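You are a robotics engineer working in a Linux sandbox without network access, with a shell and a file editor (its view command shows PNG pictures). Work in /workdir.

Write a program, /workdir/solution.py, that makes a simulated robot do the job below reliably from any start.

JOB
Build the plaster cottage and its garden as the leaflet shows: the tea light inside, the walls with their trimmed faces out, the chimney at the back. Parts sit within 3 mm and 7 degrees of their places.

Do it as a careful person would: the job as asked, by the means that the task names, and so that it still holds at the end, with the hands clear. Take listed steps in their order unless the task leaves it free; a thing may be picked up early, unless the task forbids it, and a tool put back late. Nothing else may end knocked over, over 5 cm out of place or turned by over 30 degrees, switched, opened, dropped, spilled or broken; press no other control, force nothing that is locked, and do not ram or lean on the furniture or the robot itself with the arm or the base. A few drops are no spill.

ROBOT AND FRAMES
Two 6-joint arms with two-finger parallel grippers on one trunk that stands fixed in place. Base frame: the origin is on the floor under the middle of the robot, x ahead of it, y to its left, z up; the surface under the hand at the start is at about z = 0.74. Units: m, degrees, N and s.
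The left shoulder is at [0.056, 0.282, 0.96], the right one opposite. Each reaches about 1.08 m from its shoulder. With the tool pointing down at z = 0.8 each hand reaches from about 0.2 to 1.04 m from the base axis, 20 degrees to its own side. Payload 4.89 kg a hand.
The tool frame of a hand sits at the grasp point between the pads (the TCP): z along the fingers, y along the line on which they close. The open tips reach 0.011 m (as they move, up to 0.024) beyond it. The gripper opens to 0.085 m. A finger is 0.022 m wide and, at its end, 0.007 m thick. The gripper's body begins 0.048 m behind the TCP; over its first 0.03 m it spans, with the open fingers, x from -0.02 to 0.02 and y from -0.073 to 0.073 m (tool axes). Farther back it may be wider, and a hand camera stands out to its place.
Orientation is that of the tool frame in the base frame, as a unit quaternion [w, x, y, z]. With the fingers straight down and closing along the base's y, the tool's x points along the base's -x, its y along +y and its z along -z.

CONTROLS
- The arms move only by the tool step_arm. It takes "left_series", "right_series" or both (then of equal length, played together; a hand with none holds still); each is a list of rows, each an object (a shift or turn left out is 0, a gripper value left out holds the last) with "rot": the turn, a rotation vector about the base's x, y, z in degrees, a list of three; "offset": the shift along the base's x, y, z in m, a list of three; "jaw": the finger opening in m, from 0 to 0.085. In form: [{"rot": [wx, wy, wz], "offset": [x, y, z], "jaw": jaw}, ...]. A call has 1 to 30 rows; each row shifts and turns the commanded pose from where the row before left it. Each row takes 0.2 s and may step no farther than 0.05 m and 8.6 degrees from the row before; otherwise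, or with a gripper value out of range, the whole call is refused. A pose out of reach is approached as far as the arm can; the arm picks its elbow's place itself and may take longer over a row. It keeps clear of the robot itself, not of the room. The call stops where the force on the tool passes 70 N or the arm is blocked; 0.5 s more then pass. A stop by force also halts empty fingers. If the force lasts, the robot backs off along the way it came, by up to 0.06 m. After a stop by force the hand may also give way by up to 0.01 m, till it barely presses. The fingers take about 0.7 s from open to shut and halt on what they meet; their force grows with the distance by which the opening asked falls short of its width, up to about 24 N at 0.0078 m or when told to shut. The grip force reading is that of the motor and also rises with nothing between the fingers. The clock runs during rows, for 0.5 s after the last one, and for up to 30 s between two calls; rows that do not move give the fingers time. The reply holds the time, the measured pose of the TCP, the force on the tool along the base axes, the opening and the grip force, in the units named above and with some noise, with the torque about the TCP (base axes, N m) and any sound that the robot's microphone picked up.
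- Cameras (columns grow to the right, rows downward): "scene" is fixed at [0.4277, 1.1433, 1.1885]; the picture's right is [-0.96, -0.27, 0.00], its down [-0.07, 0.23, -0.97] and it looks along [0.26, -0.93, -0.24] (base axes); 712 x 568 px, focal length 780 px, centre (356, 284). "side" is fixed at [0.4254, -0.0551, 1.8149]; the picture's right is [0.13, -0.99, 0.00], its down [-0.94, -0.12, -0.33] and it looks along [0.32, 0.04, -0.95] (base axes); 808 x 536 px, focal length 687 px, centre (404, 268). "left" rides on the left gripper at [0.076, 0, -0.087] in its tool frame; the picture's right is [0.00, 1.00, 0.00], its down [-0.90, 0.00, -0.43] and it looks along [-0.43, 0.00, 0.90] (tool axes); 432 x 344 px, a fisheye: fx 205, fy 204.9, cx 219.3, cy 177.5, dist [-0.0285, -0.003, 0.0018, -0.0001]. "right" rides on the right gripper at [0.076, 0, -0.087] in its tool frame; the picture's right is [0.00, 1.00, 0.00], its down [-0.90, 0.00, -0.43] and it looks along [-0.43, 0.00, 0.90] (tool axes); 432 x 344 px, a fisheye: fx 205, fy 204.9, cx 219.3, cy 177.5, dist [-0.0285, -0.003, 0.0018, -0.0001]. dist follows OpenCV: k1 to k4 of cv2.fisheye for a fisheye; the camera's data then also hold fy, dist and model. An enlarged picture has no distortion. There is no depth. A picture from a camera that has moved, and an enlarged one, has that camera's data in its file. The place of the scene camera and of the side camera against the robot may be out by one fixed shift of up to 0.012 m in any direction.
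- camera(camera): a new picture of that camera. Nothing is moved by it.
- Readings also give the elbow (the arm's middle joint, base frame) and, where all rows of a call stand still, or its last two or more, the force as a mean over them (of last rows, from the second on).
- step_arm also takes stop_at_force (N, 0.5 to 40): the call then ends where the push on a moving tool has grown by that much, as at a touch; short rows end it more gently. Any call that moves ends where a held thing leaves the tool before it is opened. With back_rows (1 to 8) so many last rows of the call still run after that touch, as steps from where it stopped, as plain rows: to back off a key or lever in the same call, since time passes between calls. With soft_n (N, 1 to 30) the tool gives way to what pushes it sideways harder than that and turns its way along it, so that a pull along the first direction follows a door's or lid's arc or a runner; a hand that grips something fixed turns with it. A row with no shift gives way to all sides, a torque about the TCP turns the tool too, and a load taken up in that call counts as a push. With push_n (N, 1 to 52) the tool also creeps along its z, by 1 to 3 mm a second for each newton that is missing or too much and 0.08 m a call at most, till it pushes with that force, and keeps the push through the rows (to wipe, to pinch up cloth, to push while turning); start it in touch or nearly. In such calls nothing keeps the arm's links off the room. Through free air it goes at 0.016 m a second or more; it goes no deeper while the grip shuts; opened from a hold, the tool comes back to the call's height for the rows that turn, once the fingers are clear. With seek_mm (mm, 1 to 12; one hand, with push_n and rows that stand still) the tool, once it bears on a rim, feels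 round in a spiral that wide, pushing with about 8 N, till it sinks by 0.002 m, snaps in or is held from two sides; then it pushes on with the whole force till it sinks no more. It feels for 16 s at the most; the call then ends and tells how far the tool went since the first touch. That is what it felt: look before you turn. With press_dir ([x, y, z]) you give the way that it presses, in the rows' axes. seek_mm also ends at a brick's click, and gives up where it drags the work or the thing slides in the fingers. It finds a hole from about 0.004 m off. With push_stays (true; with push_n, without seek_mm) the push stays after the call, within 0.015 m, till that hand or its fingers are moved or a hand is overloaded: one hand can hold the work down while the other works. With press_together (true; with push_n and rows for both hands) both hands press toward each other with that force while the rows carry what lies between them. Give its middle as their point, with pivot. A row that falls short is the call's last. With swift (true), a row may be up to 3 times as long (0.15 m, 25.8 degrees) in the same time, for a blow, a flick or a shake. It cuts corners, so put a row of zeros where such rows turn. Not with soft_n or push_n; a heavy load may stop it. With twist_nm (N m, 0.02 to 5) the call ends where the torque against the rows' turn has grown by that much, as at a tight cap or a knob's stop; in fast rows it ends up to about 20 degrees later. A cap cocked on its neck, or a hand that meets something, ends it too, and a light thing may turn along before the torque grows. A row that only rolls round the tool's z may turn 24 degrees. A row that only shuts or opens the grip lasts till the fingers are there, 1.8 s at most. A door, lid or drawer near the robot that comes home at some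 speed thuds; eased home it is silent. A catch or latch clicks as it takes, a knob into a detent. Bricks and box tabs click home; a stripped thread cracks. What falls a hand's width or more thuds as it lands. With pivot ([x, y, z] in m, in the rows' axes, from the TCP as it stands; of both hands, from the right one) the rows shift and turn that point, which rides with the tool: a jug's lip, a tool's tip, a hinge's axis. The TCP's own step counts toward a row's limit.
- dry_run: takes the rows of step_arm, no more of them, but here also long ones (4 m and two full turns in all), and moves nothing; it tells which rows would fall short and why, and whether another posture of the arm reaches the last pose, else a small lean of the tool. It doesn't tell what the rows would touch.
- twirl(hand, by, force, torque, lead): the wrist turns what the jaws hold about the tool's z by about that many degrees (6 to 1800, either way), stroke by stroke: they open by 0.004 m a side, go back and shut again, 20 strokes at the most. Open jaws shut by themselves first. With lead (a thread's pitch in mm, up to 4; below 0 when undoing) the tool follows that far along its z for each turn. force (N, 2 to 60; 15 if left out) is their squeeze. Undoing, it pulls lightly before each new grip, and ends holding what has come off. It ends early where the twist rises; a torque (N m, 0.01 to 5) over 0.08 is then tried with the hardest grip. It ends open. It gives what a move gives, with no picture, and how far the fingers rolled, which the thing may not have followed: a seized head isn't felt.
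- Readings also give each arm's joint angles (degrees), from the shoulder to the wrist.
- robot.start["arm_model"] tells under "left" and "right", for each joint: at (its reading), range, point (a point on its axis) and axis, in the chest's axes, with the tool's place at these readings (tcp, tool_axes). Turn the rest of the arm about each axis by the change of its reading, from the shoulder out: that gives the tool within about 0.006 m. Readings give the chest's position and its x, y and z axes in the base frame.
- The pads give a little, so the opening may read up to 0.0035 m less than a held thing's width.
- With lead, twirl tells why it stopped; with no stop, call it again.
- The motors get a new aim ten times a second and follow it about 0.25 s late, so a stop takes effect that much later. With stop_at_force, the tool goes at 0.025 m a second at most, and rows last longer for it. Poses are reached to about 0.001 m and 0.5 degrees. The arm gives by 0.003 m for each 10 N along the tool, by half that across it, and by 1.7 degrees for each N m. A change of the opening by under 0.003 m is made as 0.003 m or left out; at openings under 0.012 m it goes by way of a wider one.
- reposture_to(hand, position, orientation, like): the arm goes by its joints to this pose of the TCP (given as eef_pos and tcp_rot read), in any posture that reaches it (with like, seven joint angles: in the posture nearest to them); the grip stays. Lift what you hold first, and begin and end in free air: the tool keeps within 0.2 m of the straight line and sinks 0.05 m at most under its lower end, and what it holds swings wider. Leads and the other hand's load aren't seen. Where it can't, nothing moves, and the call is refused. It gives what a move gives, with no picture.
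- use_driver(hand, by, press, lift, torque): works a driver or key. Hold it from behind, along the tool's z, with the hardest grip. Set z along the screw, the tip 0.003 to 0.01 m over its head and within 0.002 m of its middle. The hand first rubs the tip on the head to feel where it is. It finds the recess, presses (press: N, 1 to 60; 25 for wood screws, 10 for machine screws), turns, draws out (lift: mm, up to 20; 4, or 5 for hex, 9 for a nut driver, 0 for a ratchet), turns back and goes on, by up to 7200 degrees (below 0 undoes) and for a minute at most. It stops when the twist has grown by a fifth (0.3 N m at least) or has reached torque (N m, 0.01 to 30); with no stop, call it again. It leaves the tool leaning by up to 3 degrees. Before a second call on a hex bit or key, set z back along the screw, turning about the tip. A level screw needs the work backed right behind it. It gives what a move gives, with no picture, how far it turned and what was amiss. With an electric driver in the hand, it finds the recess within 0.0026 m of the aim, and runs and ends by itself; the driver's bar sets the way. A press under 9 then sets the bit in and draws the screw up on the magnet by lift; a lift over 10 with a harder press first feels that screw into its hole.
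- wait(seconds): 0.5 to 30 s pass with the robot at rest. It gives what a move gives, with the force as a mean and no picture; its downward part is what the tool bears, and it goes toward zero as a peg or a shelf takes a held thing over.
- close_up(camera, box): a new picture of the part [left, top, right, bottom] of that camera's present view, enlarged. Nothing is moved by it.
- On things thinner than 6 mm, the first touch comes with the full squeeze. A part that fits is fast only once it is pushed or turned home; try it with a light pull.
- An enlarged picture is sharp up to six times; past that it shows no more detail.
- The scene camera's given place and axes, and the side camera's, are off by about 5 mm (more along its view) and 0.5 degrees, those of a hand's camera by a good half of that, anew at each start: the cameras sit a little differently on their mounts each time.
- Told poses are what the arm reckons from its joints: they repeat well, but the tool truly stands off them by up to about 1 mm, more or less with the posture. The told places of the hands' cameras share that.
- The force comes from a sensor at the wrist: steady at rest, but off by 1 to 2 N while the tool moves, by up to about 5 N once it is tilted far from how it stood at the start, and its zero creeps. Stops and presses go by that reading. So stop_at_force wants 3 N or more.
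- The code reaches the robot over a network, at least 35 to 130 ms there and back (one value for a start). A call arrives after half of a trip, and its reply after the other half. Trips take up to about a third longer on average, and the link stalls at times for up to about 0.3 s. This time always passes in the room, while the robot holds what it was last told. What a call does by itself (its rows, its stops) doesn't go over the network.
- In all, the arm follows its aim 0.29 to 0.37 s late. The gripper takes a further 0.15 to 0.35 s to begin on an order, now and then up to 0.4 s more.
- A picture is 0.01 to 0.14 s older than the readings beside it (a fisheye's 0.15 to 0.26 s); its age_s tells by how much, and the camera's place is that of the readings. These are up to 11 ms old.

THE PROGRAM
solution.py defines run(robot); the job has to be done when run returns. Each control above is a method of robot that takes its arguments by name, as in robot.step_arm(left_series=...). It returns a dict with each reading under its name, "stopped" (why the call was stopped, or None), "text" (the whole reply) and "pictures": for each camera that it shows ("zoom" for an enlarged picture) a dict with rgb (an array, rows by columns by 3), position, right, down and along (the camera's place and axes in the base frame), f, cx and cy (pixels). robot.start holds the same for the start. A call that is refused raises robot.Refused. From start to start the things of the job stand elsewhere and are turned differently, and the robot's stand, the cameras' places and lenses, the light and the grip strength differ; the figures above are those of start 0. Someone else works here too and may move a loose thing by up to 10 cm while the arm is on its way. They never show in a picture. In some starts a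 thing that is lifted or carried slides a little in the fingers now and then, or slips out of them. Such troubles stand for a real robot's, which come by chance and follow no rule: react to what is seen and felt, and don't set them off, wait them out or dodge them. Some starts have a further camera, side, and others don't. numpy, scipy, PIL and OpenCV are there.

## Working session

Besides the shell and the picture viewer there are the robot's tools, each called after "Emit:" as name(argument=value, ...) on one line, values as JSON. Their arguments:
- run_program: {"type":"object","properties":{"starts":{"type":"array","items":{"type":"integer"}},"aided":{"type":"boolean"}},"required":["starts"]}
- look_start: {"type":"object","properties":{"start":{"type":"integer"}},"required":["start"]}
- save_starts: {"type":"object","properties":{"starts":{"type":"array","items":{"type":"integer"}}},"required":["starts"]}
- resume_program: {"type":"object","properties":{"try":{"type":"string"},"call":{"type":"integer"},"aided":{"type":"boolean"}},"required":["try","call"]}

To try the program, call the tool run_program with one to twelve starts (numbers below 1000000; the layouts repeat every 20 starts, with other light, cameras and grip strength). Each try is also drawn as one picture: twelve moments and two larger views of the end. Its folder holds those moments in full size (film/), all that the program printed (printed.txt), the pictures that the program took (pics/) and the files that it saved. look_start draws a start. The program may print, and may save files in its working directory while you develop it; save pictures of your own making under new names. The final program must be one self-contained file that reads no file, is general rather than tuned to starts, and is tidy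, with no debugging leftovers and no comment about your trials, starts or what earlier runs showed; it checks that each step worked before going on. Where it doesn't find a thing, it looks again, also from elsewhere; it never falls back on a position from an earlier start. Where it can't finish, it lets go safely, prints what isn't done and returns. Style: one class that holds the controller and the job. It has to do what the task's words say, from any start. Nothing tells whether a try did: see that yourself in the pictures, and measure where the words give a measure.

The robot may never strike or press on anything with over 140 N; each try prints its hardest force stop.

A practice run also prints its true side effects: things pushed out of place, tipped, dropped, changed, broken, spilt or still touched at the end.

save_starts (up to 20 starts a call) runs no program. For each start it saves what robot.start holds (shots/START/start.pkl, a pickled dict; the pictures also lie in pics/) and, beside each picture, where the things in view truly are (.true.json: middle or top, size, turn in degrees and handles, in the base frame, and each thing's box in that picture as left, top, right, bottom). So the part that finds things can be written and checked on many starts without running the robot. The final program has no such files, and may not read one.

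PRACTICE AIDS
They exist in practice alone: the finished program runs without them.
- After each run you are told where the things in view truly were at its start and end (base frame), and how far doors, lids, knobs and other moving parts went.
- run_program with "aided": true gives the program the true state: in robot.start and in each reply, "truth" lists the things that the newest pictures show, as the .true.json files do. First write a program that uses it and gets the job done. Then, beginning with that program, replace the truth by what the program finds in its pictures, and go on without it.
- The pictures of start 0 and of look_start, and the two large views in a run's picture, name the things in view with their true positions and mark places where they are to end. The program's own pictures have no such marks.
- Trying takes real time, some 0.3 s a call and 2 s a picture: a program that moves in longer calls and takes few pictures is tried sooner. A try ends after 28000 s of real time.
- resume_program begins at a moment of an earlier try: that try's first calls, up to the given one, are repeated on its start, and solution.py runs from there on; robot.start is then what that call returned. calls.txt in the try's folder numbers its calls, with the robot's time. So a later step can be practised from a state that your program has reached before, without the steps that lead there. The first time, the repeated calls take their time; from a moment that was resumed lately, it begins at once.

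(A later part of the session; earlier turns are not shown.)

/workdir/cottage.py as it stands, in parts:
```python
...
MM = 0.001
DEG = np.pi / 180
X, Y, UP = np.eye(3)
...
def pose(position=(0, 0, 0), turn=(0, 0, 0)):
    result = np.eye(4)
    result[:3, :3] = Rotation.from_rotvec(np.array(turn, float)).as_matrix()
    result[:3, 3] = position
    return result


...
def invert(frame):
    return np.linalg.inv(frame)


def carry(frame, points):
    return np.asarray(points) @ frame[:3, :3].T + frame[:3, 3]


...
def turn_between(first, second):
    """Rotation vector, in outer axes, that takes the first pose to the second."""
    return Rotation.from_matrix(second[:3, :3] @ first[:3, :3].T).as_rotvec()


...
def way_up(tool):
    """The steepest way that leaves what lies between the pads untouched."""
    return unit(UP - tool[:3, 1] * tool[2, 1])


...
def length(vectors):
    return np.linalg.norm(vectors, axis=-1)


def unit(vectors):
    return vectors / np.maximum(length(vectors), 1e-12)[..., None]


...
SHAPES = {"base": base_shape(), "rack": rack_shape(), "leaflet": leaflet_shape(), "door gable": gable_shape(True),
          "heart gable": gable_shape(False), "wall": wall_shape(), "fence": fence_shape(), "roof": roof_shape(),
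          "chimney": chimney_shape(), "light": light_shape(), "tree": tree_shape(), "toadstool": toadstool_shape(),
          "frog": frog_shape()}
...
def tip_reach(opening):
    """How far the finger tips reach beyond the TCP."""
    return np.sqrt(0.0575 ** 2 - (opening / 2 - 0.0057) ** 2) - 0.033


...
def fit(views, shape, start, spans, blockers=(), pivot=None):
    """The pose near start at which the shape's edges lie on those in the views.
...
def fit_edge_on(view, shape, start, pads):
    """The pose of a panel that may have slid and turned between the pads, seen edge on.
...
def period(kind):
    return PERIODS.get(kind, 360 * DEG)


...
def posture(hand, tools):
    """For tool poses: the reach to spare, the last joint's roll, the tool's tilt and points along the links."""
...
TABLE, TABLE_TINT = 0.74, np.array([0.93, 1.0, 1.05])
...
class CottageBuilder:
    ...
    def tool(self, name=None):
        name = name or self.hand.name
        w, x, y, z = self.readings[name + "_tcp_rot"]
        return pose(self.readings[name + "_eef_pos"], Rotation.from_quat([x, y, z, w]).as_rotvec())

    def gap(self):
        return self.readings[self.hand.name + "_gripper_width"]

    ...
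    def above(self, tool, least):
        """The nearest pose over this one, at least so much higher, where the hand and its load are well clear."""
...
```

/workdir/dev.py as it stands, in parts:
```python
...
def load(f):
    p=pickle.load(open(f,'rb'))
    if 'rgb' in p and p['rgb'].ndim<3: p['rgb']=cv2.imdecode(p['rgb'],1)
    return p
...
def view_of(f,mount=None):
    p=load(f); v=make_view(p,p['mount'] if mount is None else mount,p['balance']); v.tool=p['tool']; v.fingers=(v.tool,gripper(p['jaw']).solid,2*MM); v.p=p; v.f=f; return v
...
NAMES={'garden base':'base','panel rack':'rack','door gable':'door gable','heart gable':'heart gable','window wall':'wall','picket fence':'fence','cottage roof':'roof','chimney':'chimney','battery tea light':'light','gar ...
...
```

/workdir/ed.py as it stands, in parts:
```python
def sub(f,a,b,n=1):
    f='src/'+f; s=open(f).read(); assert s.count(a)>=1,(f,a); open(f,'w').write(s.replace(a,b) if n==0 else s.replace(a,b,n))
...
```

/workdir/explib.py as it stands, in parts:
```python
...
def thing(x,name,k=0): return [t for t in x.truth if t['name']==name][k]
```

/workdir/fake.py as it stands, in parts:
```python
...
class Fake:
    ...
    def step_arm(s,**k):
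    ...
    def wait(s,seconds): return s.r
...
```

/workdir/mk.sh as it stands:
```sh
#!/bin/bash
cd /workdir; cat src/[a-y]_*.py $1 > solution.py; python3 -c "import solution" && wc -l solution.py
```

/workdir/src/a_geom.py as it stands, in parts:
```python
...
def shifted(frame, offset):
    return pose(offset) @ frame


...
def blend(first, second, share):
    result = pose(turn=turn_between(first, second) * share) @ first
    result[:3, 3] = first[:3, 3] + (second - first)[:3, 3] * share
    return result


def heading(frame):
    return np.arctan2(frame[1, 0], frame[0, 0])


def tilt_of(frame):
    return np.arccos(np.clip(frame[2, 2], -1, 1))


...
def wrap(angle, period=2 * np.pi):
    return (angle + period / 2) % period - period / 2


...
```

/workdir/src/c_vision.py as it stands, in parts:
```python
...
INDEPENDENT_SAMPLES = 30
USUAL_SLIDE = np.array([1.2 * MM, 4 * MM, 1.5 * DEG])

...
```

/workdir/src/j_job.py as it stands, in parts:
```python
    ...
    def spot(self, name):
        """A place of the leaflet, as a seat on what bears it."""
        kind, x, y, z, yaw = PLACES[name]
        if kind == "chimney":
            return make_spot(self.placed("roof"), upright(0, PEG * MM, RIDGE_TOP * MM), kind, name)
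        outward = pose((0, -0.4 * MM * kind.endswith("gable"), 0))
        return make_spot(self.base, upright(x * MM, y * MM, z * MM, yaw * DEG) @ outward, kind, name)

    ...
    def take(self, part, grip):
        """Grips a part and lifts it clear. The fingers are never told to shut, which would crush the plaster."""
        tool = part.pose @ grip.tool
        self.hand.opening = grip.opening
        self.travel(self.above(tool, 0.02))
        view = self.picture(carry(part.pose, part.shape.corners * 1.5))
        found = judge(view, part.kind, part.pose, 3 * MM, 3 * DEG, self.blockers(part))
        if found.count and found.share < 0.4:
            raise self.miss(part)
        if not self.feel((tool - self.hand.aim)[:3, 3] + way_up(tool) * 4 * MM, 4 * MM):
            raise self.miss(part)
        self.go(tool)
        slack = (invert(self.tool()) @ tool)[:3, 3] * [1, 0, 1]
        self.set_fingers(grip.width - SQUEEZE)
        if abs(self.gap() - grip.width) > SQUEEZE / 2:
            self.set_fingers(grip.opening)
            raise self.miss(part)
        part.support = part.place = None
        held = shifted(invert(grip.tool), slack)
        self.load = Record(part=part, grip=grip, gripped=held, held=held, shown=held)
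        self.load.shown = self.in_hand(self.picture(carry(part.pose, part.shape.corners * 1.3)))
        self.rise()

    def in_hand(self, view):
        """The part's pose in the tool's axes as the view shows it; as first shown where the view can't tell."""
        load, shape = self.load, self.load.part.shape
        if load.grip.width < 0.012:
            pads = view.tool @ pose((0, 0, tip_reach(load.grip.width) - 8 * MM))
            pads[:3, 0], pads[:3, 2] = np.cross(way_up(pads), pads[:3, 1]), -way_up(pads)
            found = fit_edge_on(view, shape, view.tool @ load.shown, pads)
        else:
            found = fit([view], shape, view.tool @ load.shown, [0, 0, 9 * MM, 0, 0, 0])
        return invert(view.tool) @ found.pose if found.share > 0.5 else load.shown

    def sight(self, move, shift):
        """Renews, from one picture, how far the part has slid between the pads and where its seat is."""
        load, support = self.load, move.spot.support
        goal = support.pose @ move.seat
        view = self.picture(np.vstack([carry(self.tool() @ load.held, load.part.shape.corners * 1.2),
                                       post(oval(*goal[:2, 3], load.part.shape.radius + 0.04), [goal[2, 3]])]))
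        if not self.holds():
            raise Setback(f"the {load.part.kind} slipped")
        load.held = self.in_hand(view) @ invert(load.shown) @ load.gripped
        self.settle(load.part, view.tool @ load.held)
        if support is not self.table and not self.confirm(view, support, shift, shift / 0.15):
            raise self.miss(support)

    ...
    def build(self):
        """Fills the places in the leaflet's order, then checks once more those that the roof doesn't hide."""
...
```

```bash
cd /workdir && cat z_spy.py; cat t22.py; cat dev.py; cat st.py; cat ed.py
```

```text
import pickle,traceback,time
np.set_printoptions(precision=1,suppress=True,linewidth=200)
NAMES={'garden base':'base','panel rack':'rack','door gable':'door gable','heart gable':'heart gable','window wall':'wall','picket fence':'fence','cottage roof':'roof','chimney':'chimney','battery tea light':'light','garden tree':'tree','toadstool':'toadstool','pond frog':'frog','leaflet':'leaflet'}
LOG=open('log.txt','w',buffering=1)
def log(*a): print(*a,file=LOG)
def desc(T): return np.r_[T[:3,3]*1000,np.cross(UP,T[:3,2])[:2]/DEG,heading(T)/DEG]
def delta(A,B): return np.r_[(B-A)[:3,3]*1000,turn_between(A,B)/DEG]
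class Spy:
    def __init__(s,r): s.r=r; s.start=r.start; s.Refused=r.Refused; s.truth=r.start.get('truth'); s.pic=None; s.calls=0; s.stop=None
    def __getattr__(s,k):
        def f(**a):
            o=getattr(s.r,k)(**a); s.calls+=1
            if o.get('pictures'): s.pic=list(o['pictures'].values())[0]
            if o.get('truth') is not None: s.truth=o['truth']
            if o.get('stopped') and 'as was asked' not in o['stopped'] and 'it sank' not in o['stopped']: log('   STOP',s.calls,o['stopped'][:400]); s.stop=1
            if o.get('heard'): log('   SOUND',s.calls,o['heard'])
            return o
        return f
_judge=judge
def judge(view,kind,frame,shift,turn,blockers):
    f=_judge(view,kind,frame,shift,turn,blockers); view.last=f; return f
class Saver(CottageBuilder):
    n=0
    def L(s,*a): log(f"{s.readings['t']:.0f}s c{s.robot.calls} {s.hand.name[0] if s.hand else ''}",*a)
    def err(s,kind,T):
        c=carry(T,SHAPES[kind].middle); ts=[t for t in s.robot.truth or [] if NAMES.get(t['name'])==kind]
        if not ts or kind=='leaflet': return ''
        t=min(ts,key=lambda t:length(c-t['centre']))
        return f"err {(c-t['centre'])*1000} yaw {wrap(heading(T)-t['yaw']*DEG,period(kind) or 1e-9)/DEG:.1f} tilt {t['tilt']}"
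    def picture(self,points=None):
        v=super().picture(points); v.n=self.n
        p=dict(self.robot.pic); p.update(truth=self.robot.truth,tool=v.tool,jaw=self.gap(),hand=self.hand.name,balance=self.hand.balance,mount=self.hand.mount,
            things=[(t.kind,t.pose,t.place) for t in self.things if not t.lost],table=TABLE,held=(self.load.part.kind,self.load.held) if self.load else None,t=self.readings['t'])
        p['rgb']=cv2.imencode('.png',np.ascontiguousarray(p['rgb']))[1]
        pickle.dump(p,open('v%03d.pkl'%self.n,'wb')); self.n+=1
        return v
    def calibrate(s,thing):
        v=super().calibrate(thing); s.L('calibrated',delta(np.eye(4),s.hand.mount),'z %.4f'%thing.pose[2,3],s.err(thing.kind,thing.pose)); return v
    def sighting(s,view,thing):
        f=super().sighting(view,thing)
        if f and f.merit>.2: s.L(f'v{view.n} sighting',thing.kind,'%.2f'%f.merit,s.err(thing.kind,f.pose))
        return f
    def confirm(s,view,thing,*a):
        b=thing.pose; r=super().confirm(view,thing,*a); f=view.last
        s.L(f'v{view.n} confirm',thing.kind,f'merit {f.merit:.2f} share {f.share:.2f} n {f.count} d',delta(b,f.pose)[[0,1,5]],s.err(thing.kind,f.pose)); return r
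    def plan(s,name):
        p,m=super().plan(name); s.L('== PLAN',name,m.hand,'relay' if not m.spot.place else '',f'cost {m.cost:.1f}',desc(m.grip.tool),'at',desc(p.pose)[[0,1,5]]); return p,m
    def line_up(s,goal,point):
        c=s.robot.calls; super().line_up(goal,point); s.L('  line',s.robot.calls-c,(carry(s.tool(),point)-carry(goal,point))*1000,delta(goal,s.tool())[3:],'spare %.0f elbow %.0f'%(posture(s.hand.name,s.tool()).spare*1000,s.readings[s.hand.name+'_joint angles'][3]))
    def feel(s,depth,step):
        g=shifted(s.hand.aim,-UP*depth); r=super().feel(depth,step); s.L('  feel',r,'load' if s.load else '',delta(g,s.tool()),np.array(s.readings[s.hand.name+'_force'])); return r
    def true_of(s):
        T=s.tool()@s.load.held; c=carry(T,s.load.part.shape.middle); ts=[t for t in s.robot.truth or [] if NAMES.get(t['name'])==s.load.part.kind]
        if not ts: return None,None
        t=min(ts,key=lambda t:length(c-t['centre'])); e=(np.array(t['centre'])-c)*1000; y=s.tool()[:3,1]
        return np.array([e@unit(np.cross(y,UP)),e@y,e[2]]),t
    def check_load(s,view):
        super().check_load(view); e,t=s.true_of()
        d=(view.tool@s.load.seen)@invert(view.tool@s.load.held); y=view.tool[:3,1]; ax=unit(np.cross(y,UP)); P=view.tool@s.load.held
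        c=carry(P,s.load.part.shape.middle); dc=(carry(d,c)-c)*1000; df=(carry(d,P[:3,3])-P[:3,3])*1000
        s.L(f'v{view.n}   in hand {s.load.part.kind} centre',np.array([dc@ax,dc[2]]),'foot %.1f'%(df@ax),'turn %.1f'%(turn_between(np.eye(4),d)@y/DEG),*(('true',e,'tilt',t['tilt']) if t else ()))
    def seek(s,w):
        z=s.tool(); super().seek(w); s.L('  SEEK',delta(z,s.tool())[:3],str(s.readings['stopped'])[30:90])
    def rise(s,least=0.02):
        if s.load and not hasattr(s.load,'e') and s.robot.truth:
            s.load.e=s.true_of()[0]; s.load.tilt=0; s.L('  gripped',s.load.part.kind,s.load.e,'gap %.1f'%(s.gap()*1000),s.readings[s.hand.name+'_grip_force'])
            if s.load.grip.width<.012: s.picture(carry(s.tool()@s.load.held,s.load.part.shape.corners*1.3))
        super().rise(least)
    def play(s,tools,**o):
        r=super().play(tools,**o)
        if s.load and getattr(s.load,'e',None) is not None:
            e,t=s.true_of()
            if t and length(e-s.load.e)>1.9: s.L('  TRUE-SLIDE',s.load.part.kind,e-s.load.e,'tilt',t['tilt'],'gap %.1f'%(s.gap()*1000),'z %.3f'%t['centre'][2],'rows',len(tools)); s.load.e=e
        return r
    def misfit(s,part,spot):
        r=super().misfit(part,spot); s.L('misfit %.2f'%r,desc(invert(spot.support.pose@spot.seat)@part.pose)); return r
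    def recover(s):
        s.L('RECOVER',traceback.format_exc().splitlines()[-1]); super().recover()
def run(robot):
    b=Saver(Spy(robot))
    try: b.build()
    except Exception: log(traceback.format_exc()); print(traceback.format_exc()[-100:])
    b.L('END')
# in-hand estimator with reference picture, on old logs
import sys,re
from dev import *
def est(v,kind,shown):
    w={'fence':.008}.get(kind,.010)
    pads=v.tool@pose((0,0,tip_reach(w)-8*MM)); pads[:3,0],pads[:3,2]=np.cross(way_up(pads),pads[:3,1]),-way_up(pads)
    f=fit_edge_on(v,SHAPES[kind],v.tool@shown,pads)
    return (invert(v.tool)@f.pose if f.share>.5 else shown),f.share
for s in range(1,9):
    fs=sorted(glob.glob(f'runs/018_start{s}/v*.pkl')); prev=None; 
    for f in fs:
        p=pickle.load(open(f,'rb')); h=p['held']
        if not h or h[0] not in('wall','fence','door gable','heart gable'): prev=None; continue
        v=view_of(f); kind,held=h; sh=SHAPES[kind]
        c=carry(v.tool@held,sh.middle); t=min([t for t in p['truth'] if NAMES.get(t['name'])==kind],key=lambda t:length(c-t['centre']))
        e=(np.array(t['centre'])-c)*1000; ax=unit(np.cross(v.tool[:3,1],UP))
        if prev is None:
            shown,share=est(v,kind,held); prev=1; d=(v.tool@shown-v.tool@held)[:3,3]*1000
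            print(f'\n{s} {kind[:6]:6s} ref {share:.1f} [{d@ax:.1f} {d[2]:.1f}]',end=''); n=0; continue
        n+=1
        if n>2: continue
        now,share=est(v,kind,shown); seen=now@invert(shown)@held; P=v.tool@held; Q=v.tool@seen
        dc=(carry(Q,sh.middle)-c)*1000; df=(Q-P)[:3,3]*1000
        print(f" | {share:.1f} c[{dc@ax:.1f} {dc[2]:.1f}] f{df@ax:.1f} t{turn_between(P,Q)@v.tool[:3,1]/DEG:.1f} true[{e@ax:.1f} {e[2]:.1f} {t['tilt']}]",end='')
import glob,pickle,time,importlib,sys,os
os.chdir('/workdir')
open('cottage.py','w').write(''.join(open(f).read() for f in sorted(glob.glob('src/[a-y]_*.py'))))
from cottage import *
np.set_printoptions(precision=2,suppress=True,linewidth=180)
def load(f):
    p=pickle.load(open(f,'rb'))
    if 'rgb' in p and p['rgb'].ndim<3: p['rgb']=cv2.imdecode(p['rgb'],1)
    return p
def overlay(view,shape,T,blockers=(),k=2):
    im=cv2.resize(np.clip(view.rgb,0,255).astype(np.uint8),None,fx=k,fy=k,interpolation=cv2.INTER_CUBIC)
    P,px,n=visible_edges(view,shape,T,blockers)
    if len(P):
      t,w=nearest_peaks(*edge_peaks(view,px,n,4),np.zeros(len(P)),1.5)
      for (u,v),ww in zip(px,w): cv2.circle(im,(int(((u+.5)*k-.5)*16),int(((v+.5)*k-.5)*16)),16,(0,255,255) if ww>.25 else (255,0,255),-1,cv2.LINE_AA,4)
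    return im
def show(ims,cols,w=None,name='m.png'):
    if w: ims=[cv2.resize(i,(w,w*i.shape[0]//i.shape[1]),interpolation=cv2.INTER_AREA) for i in ims]
    H=max(i.shape[0] for i in ims); W=max(i.shape[1] for i in ims); ims=[np.pad(i,((0,H-i.shape[0]),(0,W-i.shape[1]),(0,0))) for i in ims]
    while len(ims)%cols: ims.append(ims[0]*0)
    cv2.imwrite(name,np.vstack([np.hstack(ims[r:r+cols]) for r in range(0,len(ims),cols)])[...,::-1])
def desc(T): return np.r_[T[:3,3]*1000,np.cross(UP,T[:3,2])[:2]/DEG,heading(T)/DEG]
def view_of(f,mount=None):
    p=load(f); v=make_view(p,p['mount'] if mount is None else mount,p['balance']); v.tool=p['tool']; v.fingers=(v.tool,gripper(p['jaw']).solid,2*MM); v.p=p; v.f=f; return v
def rgb8(v): return np.clip(v.rgb,0,255).astype(np.uint8)
def label(im,t):
    im=np.ascontiguousarray(im); cv2.putText(im,t,(3,14),0,0.5,(0,0,0),3); cv2.putText(im,t,(3,14),0,0.5,(255,255,0),1); return im
NAMES={'garden base':'base','panel rack':'rack','door gable':'door gable','heart gable':'heart gable','window wall':'wall','picket fence':'fence','cottage roof':'roof','chimney':'chimney','battery tea light':'light','garden tree':'tree','toadstool':'toadstool','pond frog':'frog','leaflet':'leaflet'}
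def true_pose(t):
    k=NAMES[t['name']]; T=upright(*t['centre'],t['yaw']*DEG)
    mid=np.array([0,0.0965,0.1325]) if k=='leaflet' else SHAPES[k].middle
    T=T@pose(-mid); T[2,3]=t['foot_top_z'][0]; return k,T
def true_things(i):
    from truths import truth
    seen=truth(i%20)
    for f in glob.glob(f'runs/0??_start{i%20+20}/v00[19].pkl')[:2]: seen=seen+(load(f)['truth'] or [])
    out=[]
    for t in seen:
        if t['name'] in NAMES:
            k,T=true_pose(t)
            if not any(k==a and length(T[:3,3]-B[:3,3])<.005 for a,B in out): out.append((k,T))
    return out
STARTS=(20,21,22,23,25,26,30,31,32,33,34,37)
def chart(Y,w=950,h=300,title=''):
    Y=np.asarray(Y,float).reshape(len(Y),-1); im=np.full((h,w,3),255,np.uint8); m=np.abs(Y).max()*1.05
    f=lambda i,y:(int(40+i*(w-50)/len(Y)),int(h/2-y/m*h/2))
    st=10**np.floor(np.log10(m)); st=st/2 if m/st<3 else st
    for y in np.arange(-np.floor(m/st)*st,m,st): cv2.line(im,f(0,y),f(len(Y),y),(210,210,210)); cv2.putText(im,'%.2g'%round(y,6),(0,f(0,y)[1]+4),0,.4,(0,0,0))
    for k,col in zip(range(Y.shape[1]),[(255,0,0),(0,160,0),(0,0,255),(200,150,0),(200,0,200),(0,180,180)]):
        for i in range(len(Y)):
            cv2.circle(im,f(i,Y[i,k]),2,col,-1)
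            if i: cv2.line(im,f(i-1,Y[i-1,k]),f(i,Y[i,k]),col,1,cv2.LINE_AA)
    cv2.putText(im,title,(50,14),0,.5,(0,0,0)); return im
import sys,re,glob
for d in sorted(glob.glob(f'runs/{sys.argv[1]}_start*'),key=lambda d:int(d.split('start')[1])):
    out=[];cur=None
    for l in open(d+'/log.txt'):
        m=re.search(r'== PLAN (.*?) (right|left) (relay)? ?cost',l)
        if m: cur=[m.group(1).replace('right ','R').replace('left ','L').replace(' gable','G')+('*' if m.group(3) else ''),'']; out.append(cur)
        elif cur is None: continue
        elif 'feel False load' in l: cur[1]+='f'
        elif 'feel True load' in l: cur[1]+='T'
        elif 'SEEK' in l: cur[1]+='s'
        elif 'TRUE-SLIDE' in l: cur[1]+='~'
        elif 'RECOVER' in l: cur[1]+='!'
        elif 'misfit' in l: cur[1]+=' '+l.split('misfit')[1].split()[0][:3]
    print(d.split('start')[1],'|',', '.join(f'{a}:{b}' for a,b in out if b not in('f 0.0','f 0.1','f 0.2','f 0.3')))
def sub(f,a,b,n=1):
    f='src/'+f; s=open(f).read(); assert s.count(a)>=1,(f,a); open(f,'w').write(s.replace(a,b) if n==0 else s.replace(a,b,n))
def cut(f,a,b,new):
    f='src/'+f; s=open(f).read(); i=s.index(a); j=s.index(b,i) if b else len(s); open(f,'w').write(s[:i]+new+s[j:])
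```

```bash
cd /workdir && cat > t23.py <<'EOF'
# absolute in-hand estimator, on old logs
import sys,re
from dev import *
import cottage
def est(v,kind,shown):
    w={'fence':.008}.get(kind,.010)
    pads=v.tool@pose((0,0,tip_reach(w)-8*MM)); pads[:3,0],pads[:3,2]=np.cross(way_up(pads),pads[:3,1]),-way_up(pads)
    f=fit_edge_on(v,SHAPES[kind],v.tool@shown,pads)
    return (invert(v.tool)@f.pose if f.share>.5 else shown),f.share
data=[]
for d in sorted(glob.glob('runs/01[789]_start*')):
    fs=sorted(glob.glob(d+'/v*.pkl')); prev=None
    for f in fs:
        p=pickle.load(open(f,'rb')); h=p.get('held')
        if not h or h[0] not in('wall','fence','door gable','heart gable') or not p['truth']: prev=None; continue
        v=view_of(f); kind,held=h; sh=SHAPES[kind]
        if prev is None: prev=held; n=0
        n+=1
        if n in (2,3): data.append((f,v,kind,prev,n))
print(len(data))
for us in ([1.2,4,1.5],[1.2,2.5,1.5],[1.2,2,1.2],[1,3,1]):
    cottage.USUAL_SLIDE=np.array(us)*[MM,MM,DEG]; rows=[]
    for f,v,kind,held,n in data:
        sh=SHAPES[kind]; c=carry(v.tool@held,sh.middle); ts=[t for t in v.p['truth'] if NAMES.get(t['name'])==kind]
        if not ts: continue
        t=min(ts,key=lambda t:length(c-t['centre']))
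        e=(np.array(t['centre'])-c)*1000; ax=unit(np.cross(v.tool[:3,1],UP))
        now,share=est(v,kind,held); P=v.tool@held; Q=v.tool@now; dc=(carry(Q,sh.middle)-c)*1000
        rows.append((dc@ax,dc[2],turn_between(P,Q)@v.tool[:3,1]/DEG,e@ax,e[2],t['tilt'],share))
        r=rows[-1]
        if us==[1.2,4,1.5] and (abs(r[1]-r[4]-1.5)>2 or abs(r[2])>1 or abs(r[0]-r[3])>2 or r[4]<-1.5 or r[5]>1): print(f[5:],kind[:5],np.round(r,1))
    R=np.array(rows); 
    print(us,'lat err',np.percentile(R[:,0]-R[:,3],[2,16,50,84,98]),'z err',np.percentile(R[:,1]-R[:,4],[2,16,50,84,98]),'turn',np.percentile(np.abs(R[:,2]),[50,84,98]),'null lat',np.percentile(R[:,3],[2,16,50,84,98]),'nullz',np.percentile(R[:,4],[2,16,50,84,98]))
EOF
python3 t23.py
```

```text
96
018_start1/v023.pkl heart [-1.5  0.8  1.5 -0.7  0.6  1.   0.7]
018_start2/v038.pkl wall [-0.3  1.9  3.8  0.4  0.5  1.   0.9]
018_start2/v039.pkl wall [-0.8  1.6  0.4  0.2  0.3  4.   0.7]
018_start2/v073.pkl fence [0.6 1.3 1.6 2.5 0.  1.  0.8]
018_start2/v074.pkl fence [0.7 1.3 1.1 1.8 0.  1.  1. ]
018_start4/v046.pkl wall [-0.9  0.8 -2.6  0.6 -2.   3.   1. ]
018_start4/v047.pkl wall [-0.8  0.8 -2.6 -0.5 -2.3  0.   1. ]
018_start5/v036.pkl wall [-1.2  0.4 -2.3 -0.1 -2.   3.   1. ]
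018_start5/v037.pkl wall [-1.1  0.5 -2.5 -0.2 -1.2  0.   1. ]
018_start6/v026.pkl heart [0.5 0.3 0.1 1.2 0.9 0.  1. ]
018_start6/v031.pkl door  [-0.6  0.   0.4 -0.4  0.8  0.   1. ]
018_start6/v042.pkl wall [-0.1 -1.7  1.9  0.4 -2.   2.   1. ]
018_start7/v026.pkl heart [ 1.3 -4.4 -1.6 -0.3  0.3  0.   0.7]
018_start7/v027.pkl heart [ 0.2 -1.1  0.4 -0.6  0.5  0.   1. ]
018_start7/v031.pkl door  [-0.1 -1.1 -0.  -0.4  0.5  1.   1. ]
018_start7/v032.pkl door  [-0.2 -1.  -0.  -0.5  0.8  0.   1. ]
018_start7/v036.pkl wall [-0.3 -0.4  0.1  0.9  0.5  0.   1. ]
018_start7/v041.pkl wall [-1.6  1.9 -0.9  0.4  0.1  0.   1. ]
018_start7/v071.pkl fence [ 0.4 -0.6  0.2  0.   0.4  0.   0.9]
018_start7/v072.pkl fence [ 0.3 -0.6  0.3  0.8  0.4  0.   1. ]
018_start7/v076.pkl fence [ 0.4 -0.3  0.3  0.3  1.   0.   1. ]
018_start7/v077.pkl fence [ 0.4 -0.5  0.4  1.   0.6  0.   0.9]
018_start8/v026.pkl heart [-0.1 -4.   2.6  1.1 -0.4  1.   1. ]
018_start8/v027.pkl heart [-0.2 -4.4  2.8  0.6 -0.5  0.   1. ]
018_start8/v041.pkl wall [ 0.6  3.5  3.1  0.8 -0.1  0.   1. ]
018_start8/v046.pkl wall [ 5.5  7.   2.5 10.8  0.4  0.   1. ]
018_start8/v047.pkl wall [ 5.   7.4  2.7 10.2  1.   2.   0.8]
018_start8/v051.pkl wall [ 5.8  6.7  1.9 10.7  0.2  0.   1. ]
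018_start8/v052.pkl wall [ 3.8  8.4  2.8 11.   1.3  2.   0.9]
018_start8/v057.pkl wall [ 5.5  6.4  2.2 10.3  0.1  0.   1. ]
018_start8/v058.pkl wall [ 7.7  6.5 -0.4 10.   0.4  2.   1. ]
018_start8/v062.pkl wall [ 5.7  6.9  2.4 10.4  0.   0.   1. ]
018_start8/v063.pkl wall [ 6.2  6.4  2.  10.   1.1  2.   0.8]
018_start8/v068.pkl wall [ 5.8  6.8  2.5 10.6  0.   1.   1. ]
018_start8/v069.pkl wall [ 4.4  7.9  3.1 11.1  0.2  2.   1. ]
[1.2, 4, 1.5] lat err [-5.41 -1.62 -0.63  0.25  1.24] z err [-3.69 -0.3   1.07  2.36  6.84] turn [0.26 1.96 3.06] null lat [-1.98 -0.4   0.53  2.13 10.82] nullz [-2.01 -0.05  0.36  0.78  1.16]
[1.2, 2.5, 1.5] lat err [-5.2  -1.61 -0.63  0.19  0.8 ] z err [-2.02 -0.3   1.02  2.34  6.66] turn [0.26 1.92 3.01] null lat [-1.98 -0.4   0.53  2.13 10.82] nullz [-2.01 -0.05  0.36  0.78  1.16]
[1.2, 2, 1.2] lat err [-5.08 -1.6  -0.57  0.27  0.81] z err [-1.52 -0.02  1.04  2.38  6.53] turn [0.22 1.43 2.6 ] null lat [-1.98 -0.4   0.53  2.13 10.82] nullz [-2.01 -0.05  0.36  0.78  1.16]
[1, 3, 1] lat err [-5.58 -1.64 -0.59  0.25  0.79] z err [-1.56 -0.03  1.09  2.4   7.01] turn [0.22 1.09 2.71] null lat [-1.98 -0.4   0.53  2.13 10.82] nullz [-2.01 -0.05  0.36  0.78  1.16]
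```

```bash
cd /workdir && cat > t24.py <<'EOF'
# absolute vertical in-hand estimator for other parts, on old logs
import sys,re
from dev import *
rows={}
for d in sorted(glob.glob('runs/01[789]_start*')):
    fs=sorted(glob.glob(d+'/v*.pkl')); prev=None
    for f in fs:
        p=pickle.load(open(f,'rb')); h=p.get('held')
        if not h or h[0] in('wall','fence','door gable','heart gable') or not p['truth']: prev=None; continue
        v=view_of(f); kind,held=h; sh=SHAPES[kind]
        if prev is None: prev=held
        held=prev
        c=carry(v.tool@held,sh.middle); ts=[t for t in v.p['truth'] if NAMES.get(t['name'])==kind]
        if not ts: continue
        t=min(ts,key=lambda t:length(c-t['centre']))
        e=(np.array(t['centre'])-c)*1000
        g=fit([v],sh,v.tool@held,[0,0,9*MM,0,0,0])
        rows.setdefault(kind,[]).append((f[7:9]+'/'+f.split('start')[1][:-4],g.change[2]*1000,e[2],g.share,g.count))
for k,r in rows.items():
    print(k,' '.join(f'{a:.1f}/{b:.1f}({s:.1f})' for _,a,b,s,n in r))
EOF
python3 t24.py
```

```text
light 0.3/-0.2(0.6) 1.8/0.2(0.6) 0.6/0.4(0.6) 0.6/-0.2(0.7) -0.4/-0.5(0.6) -0.3/-0.2(0.7) 0.8/-0.4(0.3) 1.4/-0.1(0.4) 0.2/-0.1(0.4) 0.6/0.5(0.5) 0.3/0.0(0.6) 0.4/0.8(0.7) -1.2/-0.4(0.7) -1.3/-0.2(0.8) 0.2/-0.8(0.6) 0.1/-0.4(0.7)
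roof -3.5/-5.3(0.7) -3.2/-5.2(0.8) 1.5/0.1(0.8) 1.5/0.3(0.8) 2.3/0.6(0.7) -0.0/0.6(0.8) 0.5/-179.6(0.0) 0.0/-0.1(0.8) -0.2/-0.2(0.8) -0.2/0.0(0.7) -0.3/0.1(0.8) -0.3/-0.5(0.8) -0.3/0.5(0.8) -0.3/0.0(0.8) -1.5/-0.1(0.8) -1.2/-0.1(0.8)
chimney 0.6/-0.7(0.7) 0.7/-0.8(0.7) 0.7/0.0(0.8) 0.6/-0.4(0.8) 0.6/0.4(0.8) 0.6/0.1(0.9) -0.3/-0.1(0.7) -0.2/0.2(0.8) -0.3/0.4(0.8) -0.4/-0.6(0.5) -0.4/-0.8(0.6) -0.1/0.2(0.7) 1.2/-0.8(0.6) 1.2/-0.6(0.6) 1.2/0.4(0.7) -1.0/-0.4(0.8) -1.0/-0.4(0.8) -0.9/0.4(0.9)
tree 1.6/0.2(0.8) 1.5/0.1(0.9) 1.5/-0.3(0.8) 1.6/0.1(0.9) 1.1/0.1(0.9) 1.1/-0.1(0.9) -2.0/-2.1(0.8) -1.9/-1.8(0.8) 0.6/0.2(0.8) 0.6/-0.1(0.8) 0.8/0.4(0.8) 0.7/0.3(0.8) 1.3/-0.1(0.7) 0.4/0.4(0.8) 0.2/-0.1(0.6) 0.0/-0.3(0.6) 1.9/-0.0(0.7) 1.8/0.5(0.8) 1.1/0.3(0.6) 0.6/0.3(0.6) 0.5/0.5(0.9) 0.4/-0.0(0.9) -0.7/-0.6(0.8) -0.8/-0.2(0.8)
frog 5.2/-1.0(0.5) 5.3/-3.1(0.2) 5.4/-2.3(0.2) 10.5/-2.3(0.7) 0.8/-0.1(0.9) 0.8/-0.1(0.9) 0.8/-0.3(0.8) 0.7/-0.1(0.7) 0.1/0.3(0.7) 0.2/-0.3(0.8) 2.0/-0.5(0.5) 2.2/0.2(0.5) -0.0/0.1(0.6) -0.0/0.4(0.7)
toadstool 0.7/0.1(0.8) 1.3/-0.0(0.8) -0.2/0.3(0.8) -0.1/-0.2(0.9) -0.4/0.2(0.6) -0.3/-0.7(0.6) -0.3/0.1(0.7) -0.3/-0.3(0.7) -0.6/0.5(0.9) -0.6/0.4(0.9)
```

```bash
cd /workdir && python3 - <<'EOF'
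from ed import *
sub('c_vision.py',"USUAL_SLIDE = np.array([1.2 * MM, 4 * MM, 1.5 * DEG])","USUAL_SLIDE = np.array([1.1 * MM, 2.6 * MM, 1.2 * DEG])")
sub('j_job.py',"""        self.load = Record(part=part, grip=grip, gripped=held, held=held, shown=held)
        self.load.shown = self.in_hand(self.picture(carry(part.pose, part.shape.corners * 1.3)))
""","""        self.load = Record(part=part, grip=grip, gripped=held, held=held)
""")
sub('j_job.py','''as the view shows it; as first shown where the view can't tell."""''','''as the view shows it; as last known where the view can't tell."""''')
sub('j_job.py',"fit_edge_on(view, shape, view.tool @ load.shown, pads)","fit_edge_on(view, shape, view.tool @ load.gripped, pads)")
sub('j_job.py',"fit([view], shape, view.tool @ load.shown, [0, 0, 9 * MM, 0, 0, 0])","fit([view], shape, view.tool @ load.gripped, [0, 0, 9 * MM, 0, 0, 0])")
sub('j_job.py',"if found.share > 0.5 else load.shown","if found.share > 0.5 else load.held")
sub('j_job.py',"load.held = self.in_hand(view) @ invert(load.shown) @ load.gripped","load.held = self.in_hand(view)")
EOF
cat > z_spy.py <<'EOF'

import pickle,traceback,time
np.set_printoptions(precision=1,suppress=True,linewidth=200)
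NAMES={'garden base':'base','panel rack':'rack','door gable':'door gable','heart gable':'heart gable','window wall':'wall','picket fence':'fence','cottage roof':'roof','chimney':'chimney','battery tea light':'light','garden tree':'tree','toadstool':'toadstool','pond frog':'frog','leaflet':'leaflet'}
LOG=open('log.txt','w',buffering=1)
def log(*a): print(*a,file=LOG)
def desc(T): return np.r_[T[:3,3]*1000,np.cross(UP,T[:3,2])[:2]/DEG,heading(T)/DEG]
def delta(A,B): return np.r_[(B-A)[:3,3]*1000,turn_between(A,B)/DEG]
class Spy:
    def __init__(s,r): s.r=r; s.start=r.start; s.Refused=r.Refused; s.truth=r.start.get('truth'); s.pic=None; s.calls=0; s.stop=None
    def __getattr__(s,k):
        def f(**a):
            o=getattr(s.r,k)(**a); s.calls+=1
            if o.get('pictures'): s.pic=list(o['pictures'].values())[0]
            if o.get('truth') is not None: s.truth=o['truth']
            if o.get('stopped') and 'as was asked' not in o['stopped'] and 'it sank' not in o['stopped']: log('   STOP',s.calls,o['stopped'][:300]); s.stop=1
            if o.get('heard'): log('   SOUND',s.calls,o['heard'])
            return o
        return f
B=[None]
_judge=judge
def judge(view,kind,frame,shift,turn,blockers):
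    f=_judge(view,kind,frame,shift,turn,blockers); view.last=f
    if shift==3*MM and turn==3*DEG: B[0].L(f'v{view.n} hover',kind,f'share {f.share:.2f} merit {f.merit:.2f} n {f.count}',delta(frame,f.pose)[[0,1,5]],B[0].err(kind,frame))
    return f
_hunt=hunt
def hunt(views,kind,frames,blockers):
    f=_hunt(views,kind,frames,blockers); B[0].L('HUNT',[v.n for v in views],kind,f'merit {f.merit:.2f} share {f.share:.2f} whole {f.whole:.2f} tilt {tilt_of(f.pose)/DEG:.0f}',desc(f.pose),B[0].err(kind,f.pose)); return f
FAULTS=[]
ONLY=None
class Saver(CottageBuilder):
    n=0
    def L(s,*a): log(f"{s.readings['t']:.0f}s c{s.robot.calls} {s.hand.name[0] if s.hand else ''}",*a)
    def err(s,kind,T):
        c=carry(T,SHAPES[kind].middle); ts=[t for t in s.robot.truth or [] if NAMES.get(t['name'])==kind]
        if not ts or kind=='leaflet': return ''
        t=min(ts,key=lambda t:length(c-t['centre']))
        return f"err {(c-t['centre'])*1000} yaw {wrap(heading(T)-t['yaw']*DEG,period(kind) or 1e-9)/DEG:.1f} tilt {t['tilt']}"
    def picture(self,points=None):
        v=super().picture(points); v.n=self.n
        p=dict(self.robot.pic); p.update(truth=self.robot.truth,tool=v.tool,jaw=self.gap(),hand=self.hand.name,balance=self.hand.balance,mount=self.hand.mount,
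            things=[(t.kind,t.pose,t.place) for t in self.things if not t.lost],lost=[(t.kind,t.pose) for t in self.things if t.lost],wall=self.wall,table=TABLE,held=(self.load.part.kind,self.load.gripped) if self.load else None,t=self.readings['t'])
        p['rgb']=cv2.imencode('.png',np.ascontiguousarray(p['rgb']))[1]
        pickle.dump(p,open('v%03d.pkl'%self.n,'wb')); self.n+=1
        return v
    def calibrate(s,thing):
        v=super().calibrate(thing); s.L('calibrated',delta(np.eye(4),s.hand.mount),'z %.4f'%thing.pose[2,3],s.err(thing.kind,thing.pose)); return v
    def sighting(s,view,thing):
        f=super().sighting(view,thing)
        if f and f.merit>.2: s.L(f'v{view.n} sighting',thing.kind,'%.2f'%f.merit,s.err(thing.kind,f.pose))
        return f
    def confirm(s,view,thing,*a):
        b=thing.pose; r=super().confirm(view,thing,*a); f=view.last
        s.L(f'v{view.n} confirm',thing.kind,'' if r else 'FAIL',f'merit {f.merit:.2f} share {f.share:.2f} n {f.count} d',delta(b,f.pose)[[0,1,5]],s.err(thing.kind,f.pose)); return r
    def plan(s,parts,spot):
        c=time.process_time(); p,m=super().plan(parts,spot); s.L('== PLAN',spot.place,m.hand,'relay' if not m.spot.place else '',f'cost {m.cost:.1f}',desc(m.grip.tool),'w %.0f'%(m.grip.width*1000),'at',desc(p.pose),'cpu %.0f'%(time.process_time()-c)); s.name=spot.place; return p,m
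    def line_up(s,goal,point):
        c=s.robot.calls; super().line_up(goal,point); s.L('  line',s.robot.calls-c,(carry(s.tool(),point)-carry(goal,point))*1000,delta(goal,s.tool())[3:],'spare %.0f'%(posture(s.hand.name,s.tool()).spare*1000))
    def feel(s,offset,step):
        g=shifted(s.hand.aim,offset); r=super().feel(offset,step); s.L('  feel',r,'load' if s.load else '',delta(g,s.tool()),np.array(s.readings[s.hand.name+'_force'])); return r
    def true_of(s):
        T=s.tool()@s.load.gripped; c=carry(T,s.load.part.shape.middle); ts=[t for t in s.robot.truth or [] if NAMES.get(t['name'])==s.load.part.kind]
        if not ts: return None,None
        t=min(ts,key=lambda t:length(c-t['centre'])); e=(np.array(t['centre'])-c)*1000; y=s.tool()[:3,1]
        return np.array([e@unit(np.cross(y,UP)),e@y,e[2]]),t
    def in_hand(s,view):
        H=super().in_hand(view); e,t=s.true_of(); P=view.tool@s.load.gripped; Q=view.tool@H; y=view.tool[:3,1]; ax=unit(np.cross(y,UP))
        m=s.load.part.shape.middle; dc=(carry(Q,m)-carry(P,m))*1000
        s.L(f'v{view.n}   in hand {s.load.part.kind} centre',np.array([dc@ax,dc[2]]),'foot %.1f'%((Q-P)[:3,3]@ax*1000),'turn %.1f'%(turn_between(P,Q)@y/DEG),*(('true',e,'tilt',t['tilt']) if t else ())); return H
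    def seek(s,w):
        z=s.tool(); super().seek(w); s.L('  SEEK',delta(z,s.tool())[:3],str(s.readings['stopped'])[30:90])
    def rise(s):
        if s.load and not hasattr(s.load,'e'):
            s.load.e=s.true_of()[0]; s.L('  gripped',s.load.part.kind,s.load.e,'gap %.1f'%(s.gap()*1000),s.readings[s.hand.name+'_grip_force'])
        super().rise()
    def drop(s,how):
        s.L('INJECT',how); o=s.hand.opening; s.load.e=None
        row={'jaw':min(.085,s.load.grip.width+.006)}
        s.robot.step_arm(**{s.hand.name+'_series':[row]}); s.robot.wait(seconds=.5)
        s.readings=s.robot.step_arm(**{s.hand.name+'_series':[{'jaw':o}]})
    def travel(s,goal):
        f=next((f for f in FAULTS if s.load and f[0]==s.name and hasattr(s.load,'e')),None)
        if f:
            FAULTS.remove(f)
            if f[1]: super().travel(s.above(blend(s.hand.aim,goal,f[1]),0))
            s.drop(f)
        super().travel(goal)
    def play(s,tools,**o):
        r=super().play(tools,**o)
        if s.load and getattr(s.load,'e',None) is not None:
            e,t=s.true_of()
            if t and abs(e[2]-s.load.e[2])>1.9: s.L('  TRUE-SLIDE',s.load.part.kind,e-s.load.e,'tilt',t['tilt'],'gap %.1f'%(s.gap()*1000),'z %.3f'%t['centre'][2],'rows',len(tools)); s.load.e=e
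        return r
    def misfit(s,part,spot):
        r=super().misfit(part,spot)
        if r<3 and (r>1e-6) and getattr(s,'mf',None)!=r: s.L('misfit %.2f'%r,spot.place,desc(invert(spot.support.pose@spot.seat)@part.pose)); s.mf=r
        return r
    def recover(s):
        s.L('RECOVER',traceback.format_exc().splitlines()[-1]); super().recover()
    def miss(s,thing):
        s.L('MISS',thing.kind,traceback.extract_stack()[-2].name,traceback.extract_stack()[-2].lineno); return super().miss(thing)
    def locate(s,part,x,y):
        c=time.process_time(); s.L('LOCATE',part.kind,'%.3f %.3f'%(x,y)); r=super().locate(part,x,y); s.L(' ->',r,'cpu %.0f'%(time.process_time()-c)); return r
def run(robot):
    b=B[0]=Saver(Spy(robot))
    try: b.build()
    except Exception: log(traceback.format_exc()); print(traceback.format_exc()[-100:])
    b.L('END')
EOF
./mk.sh z_spy.py
```

```text
1856 solution.py
```

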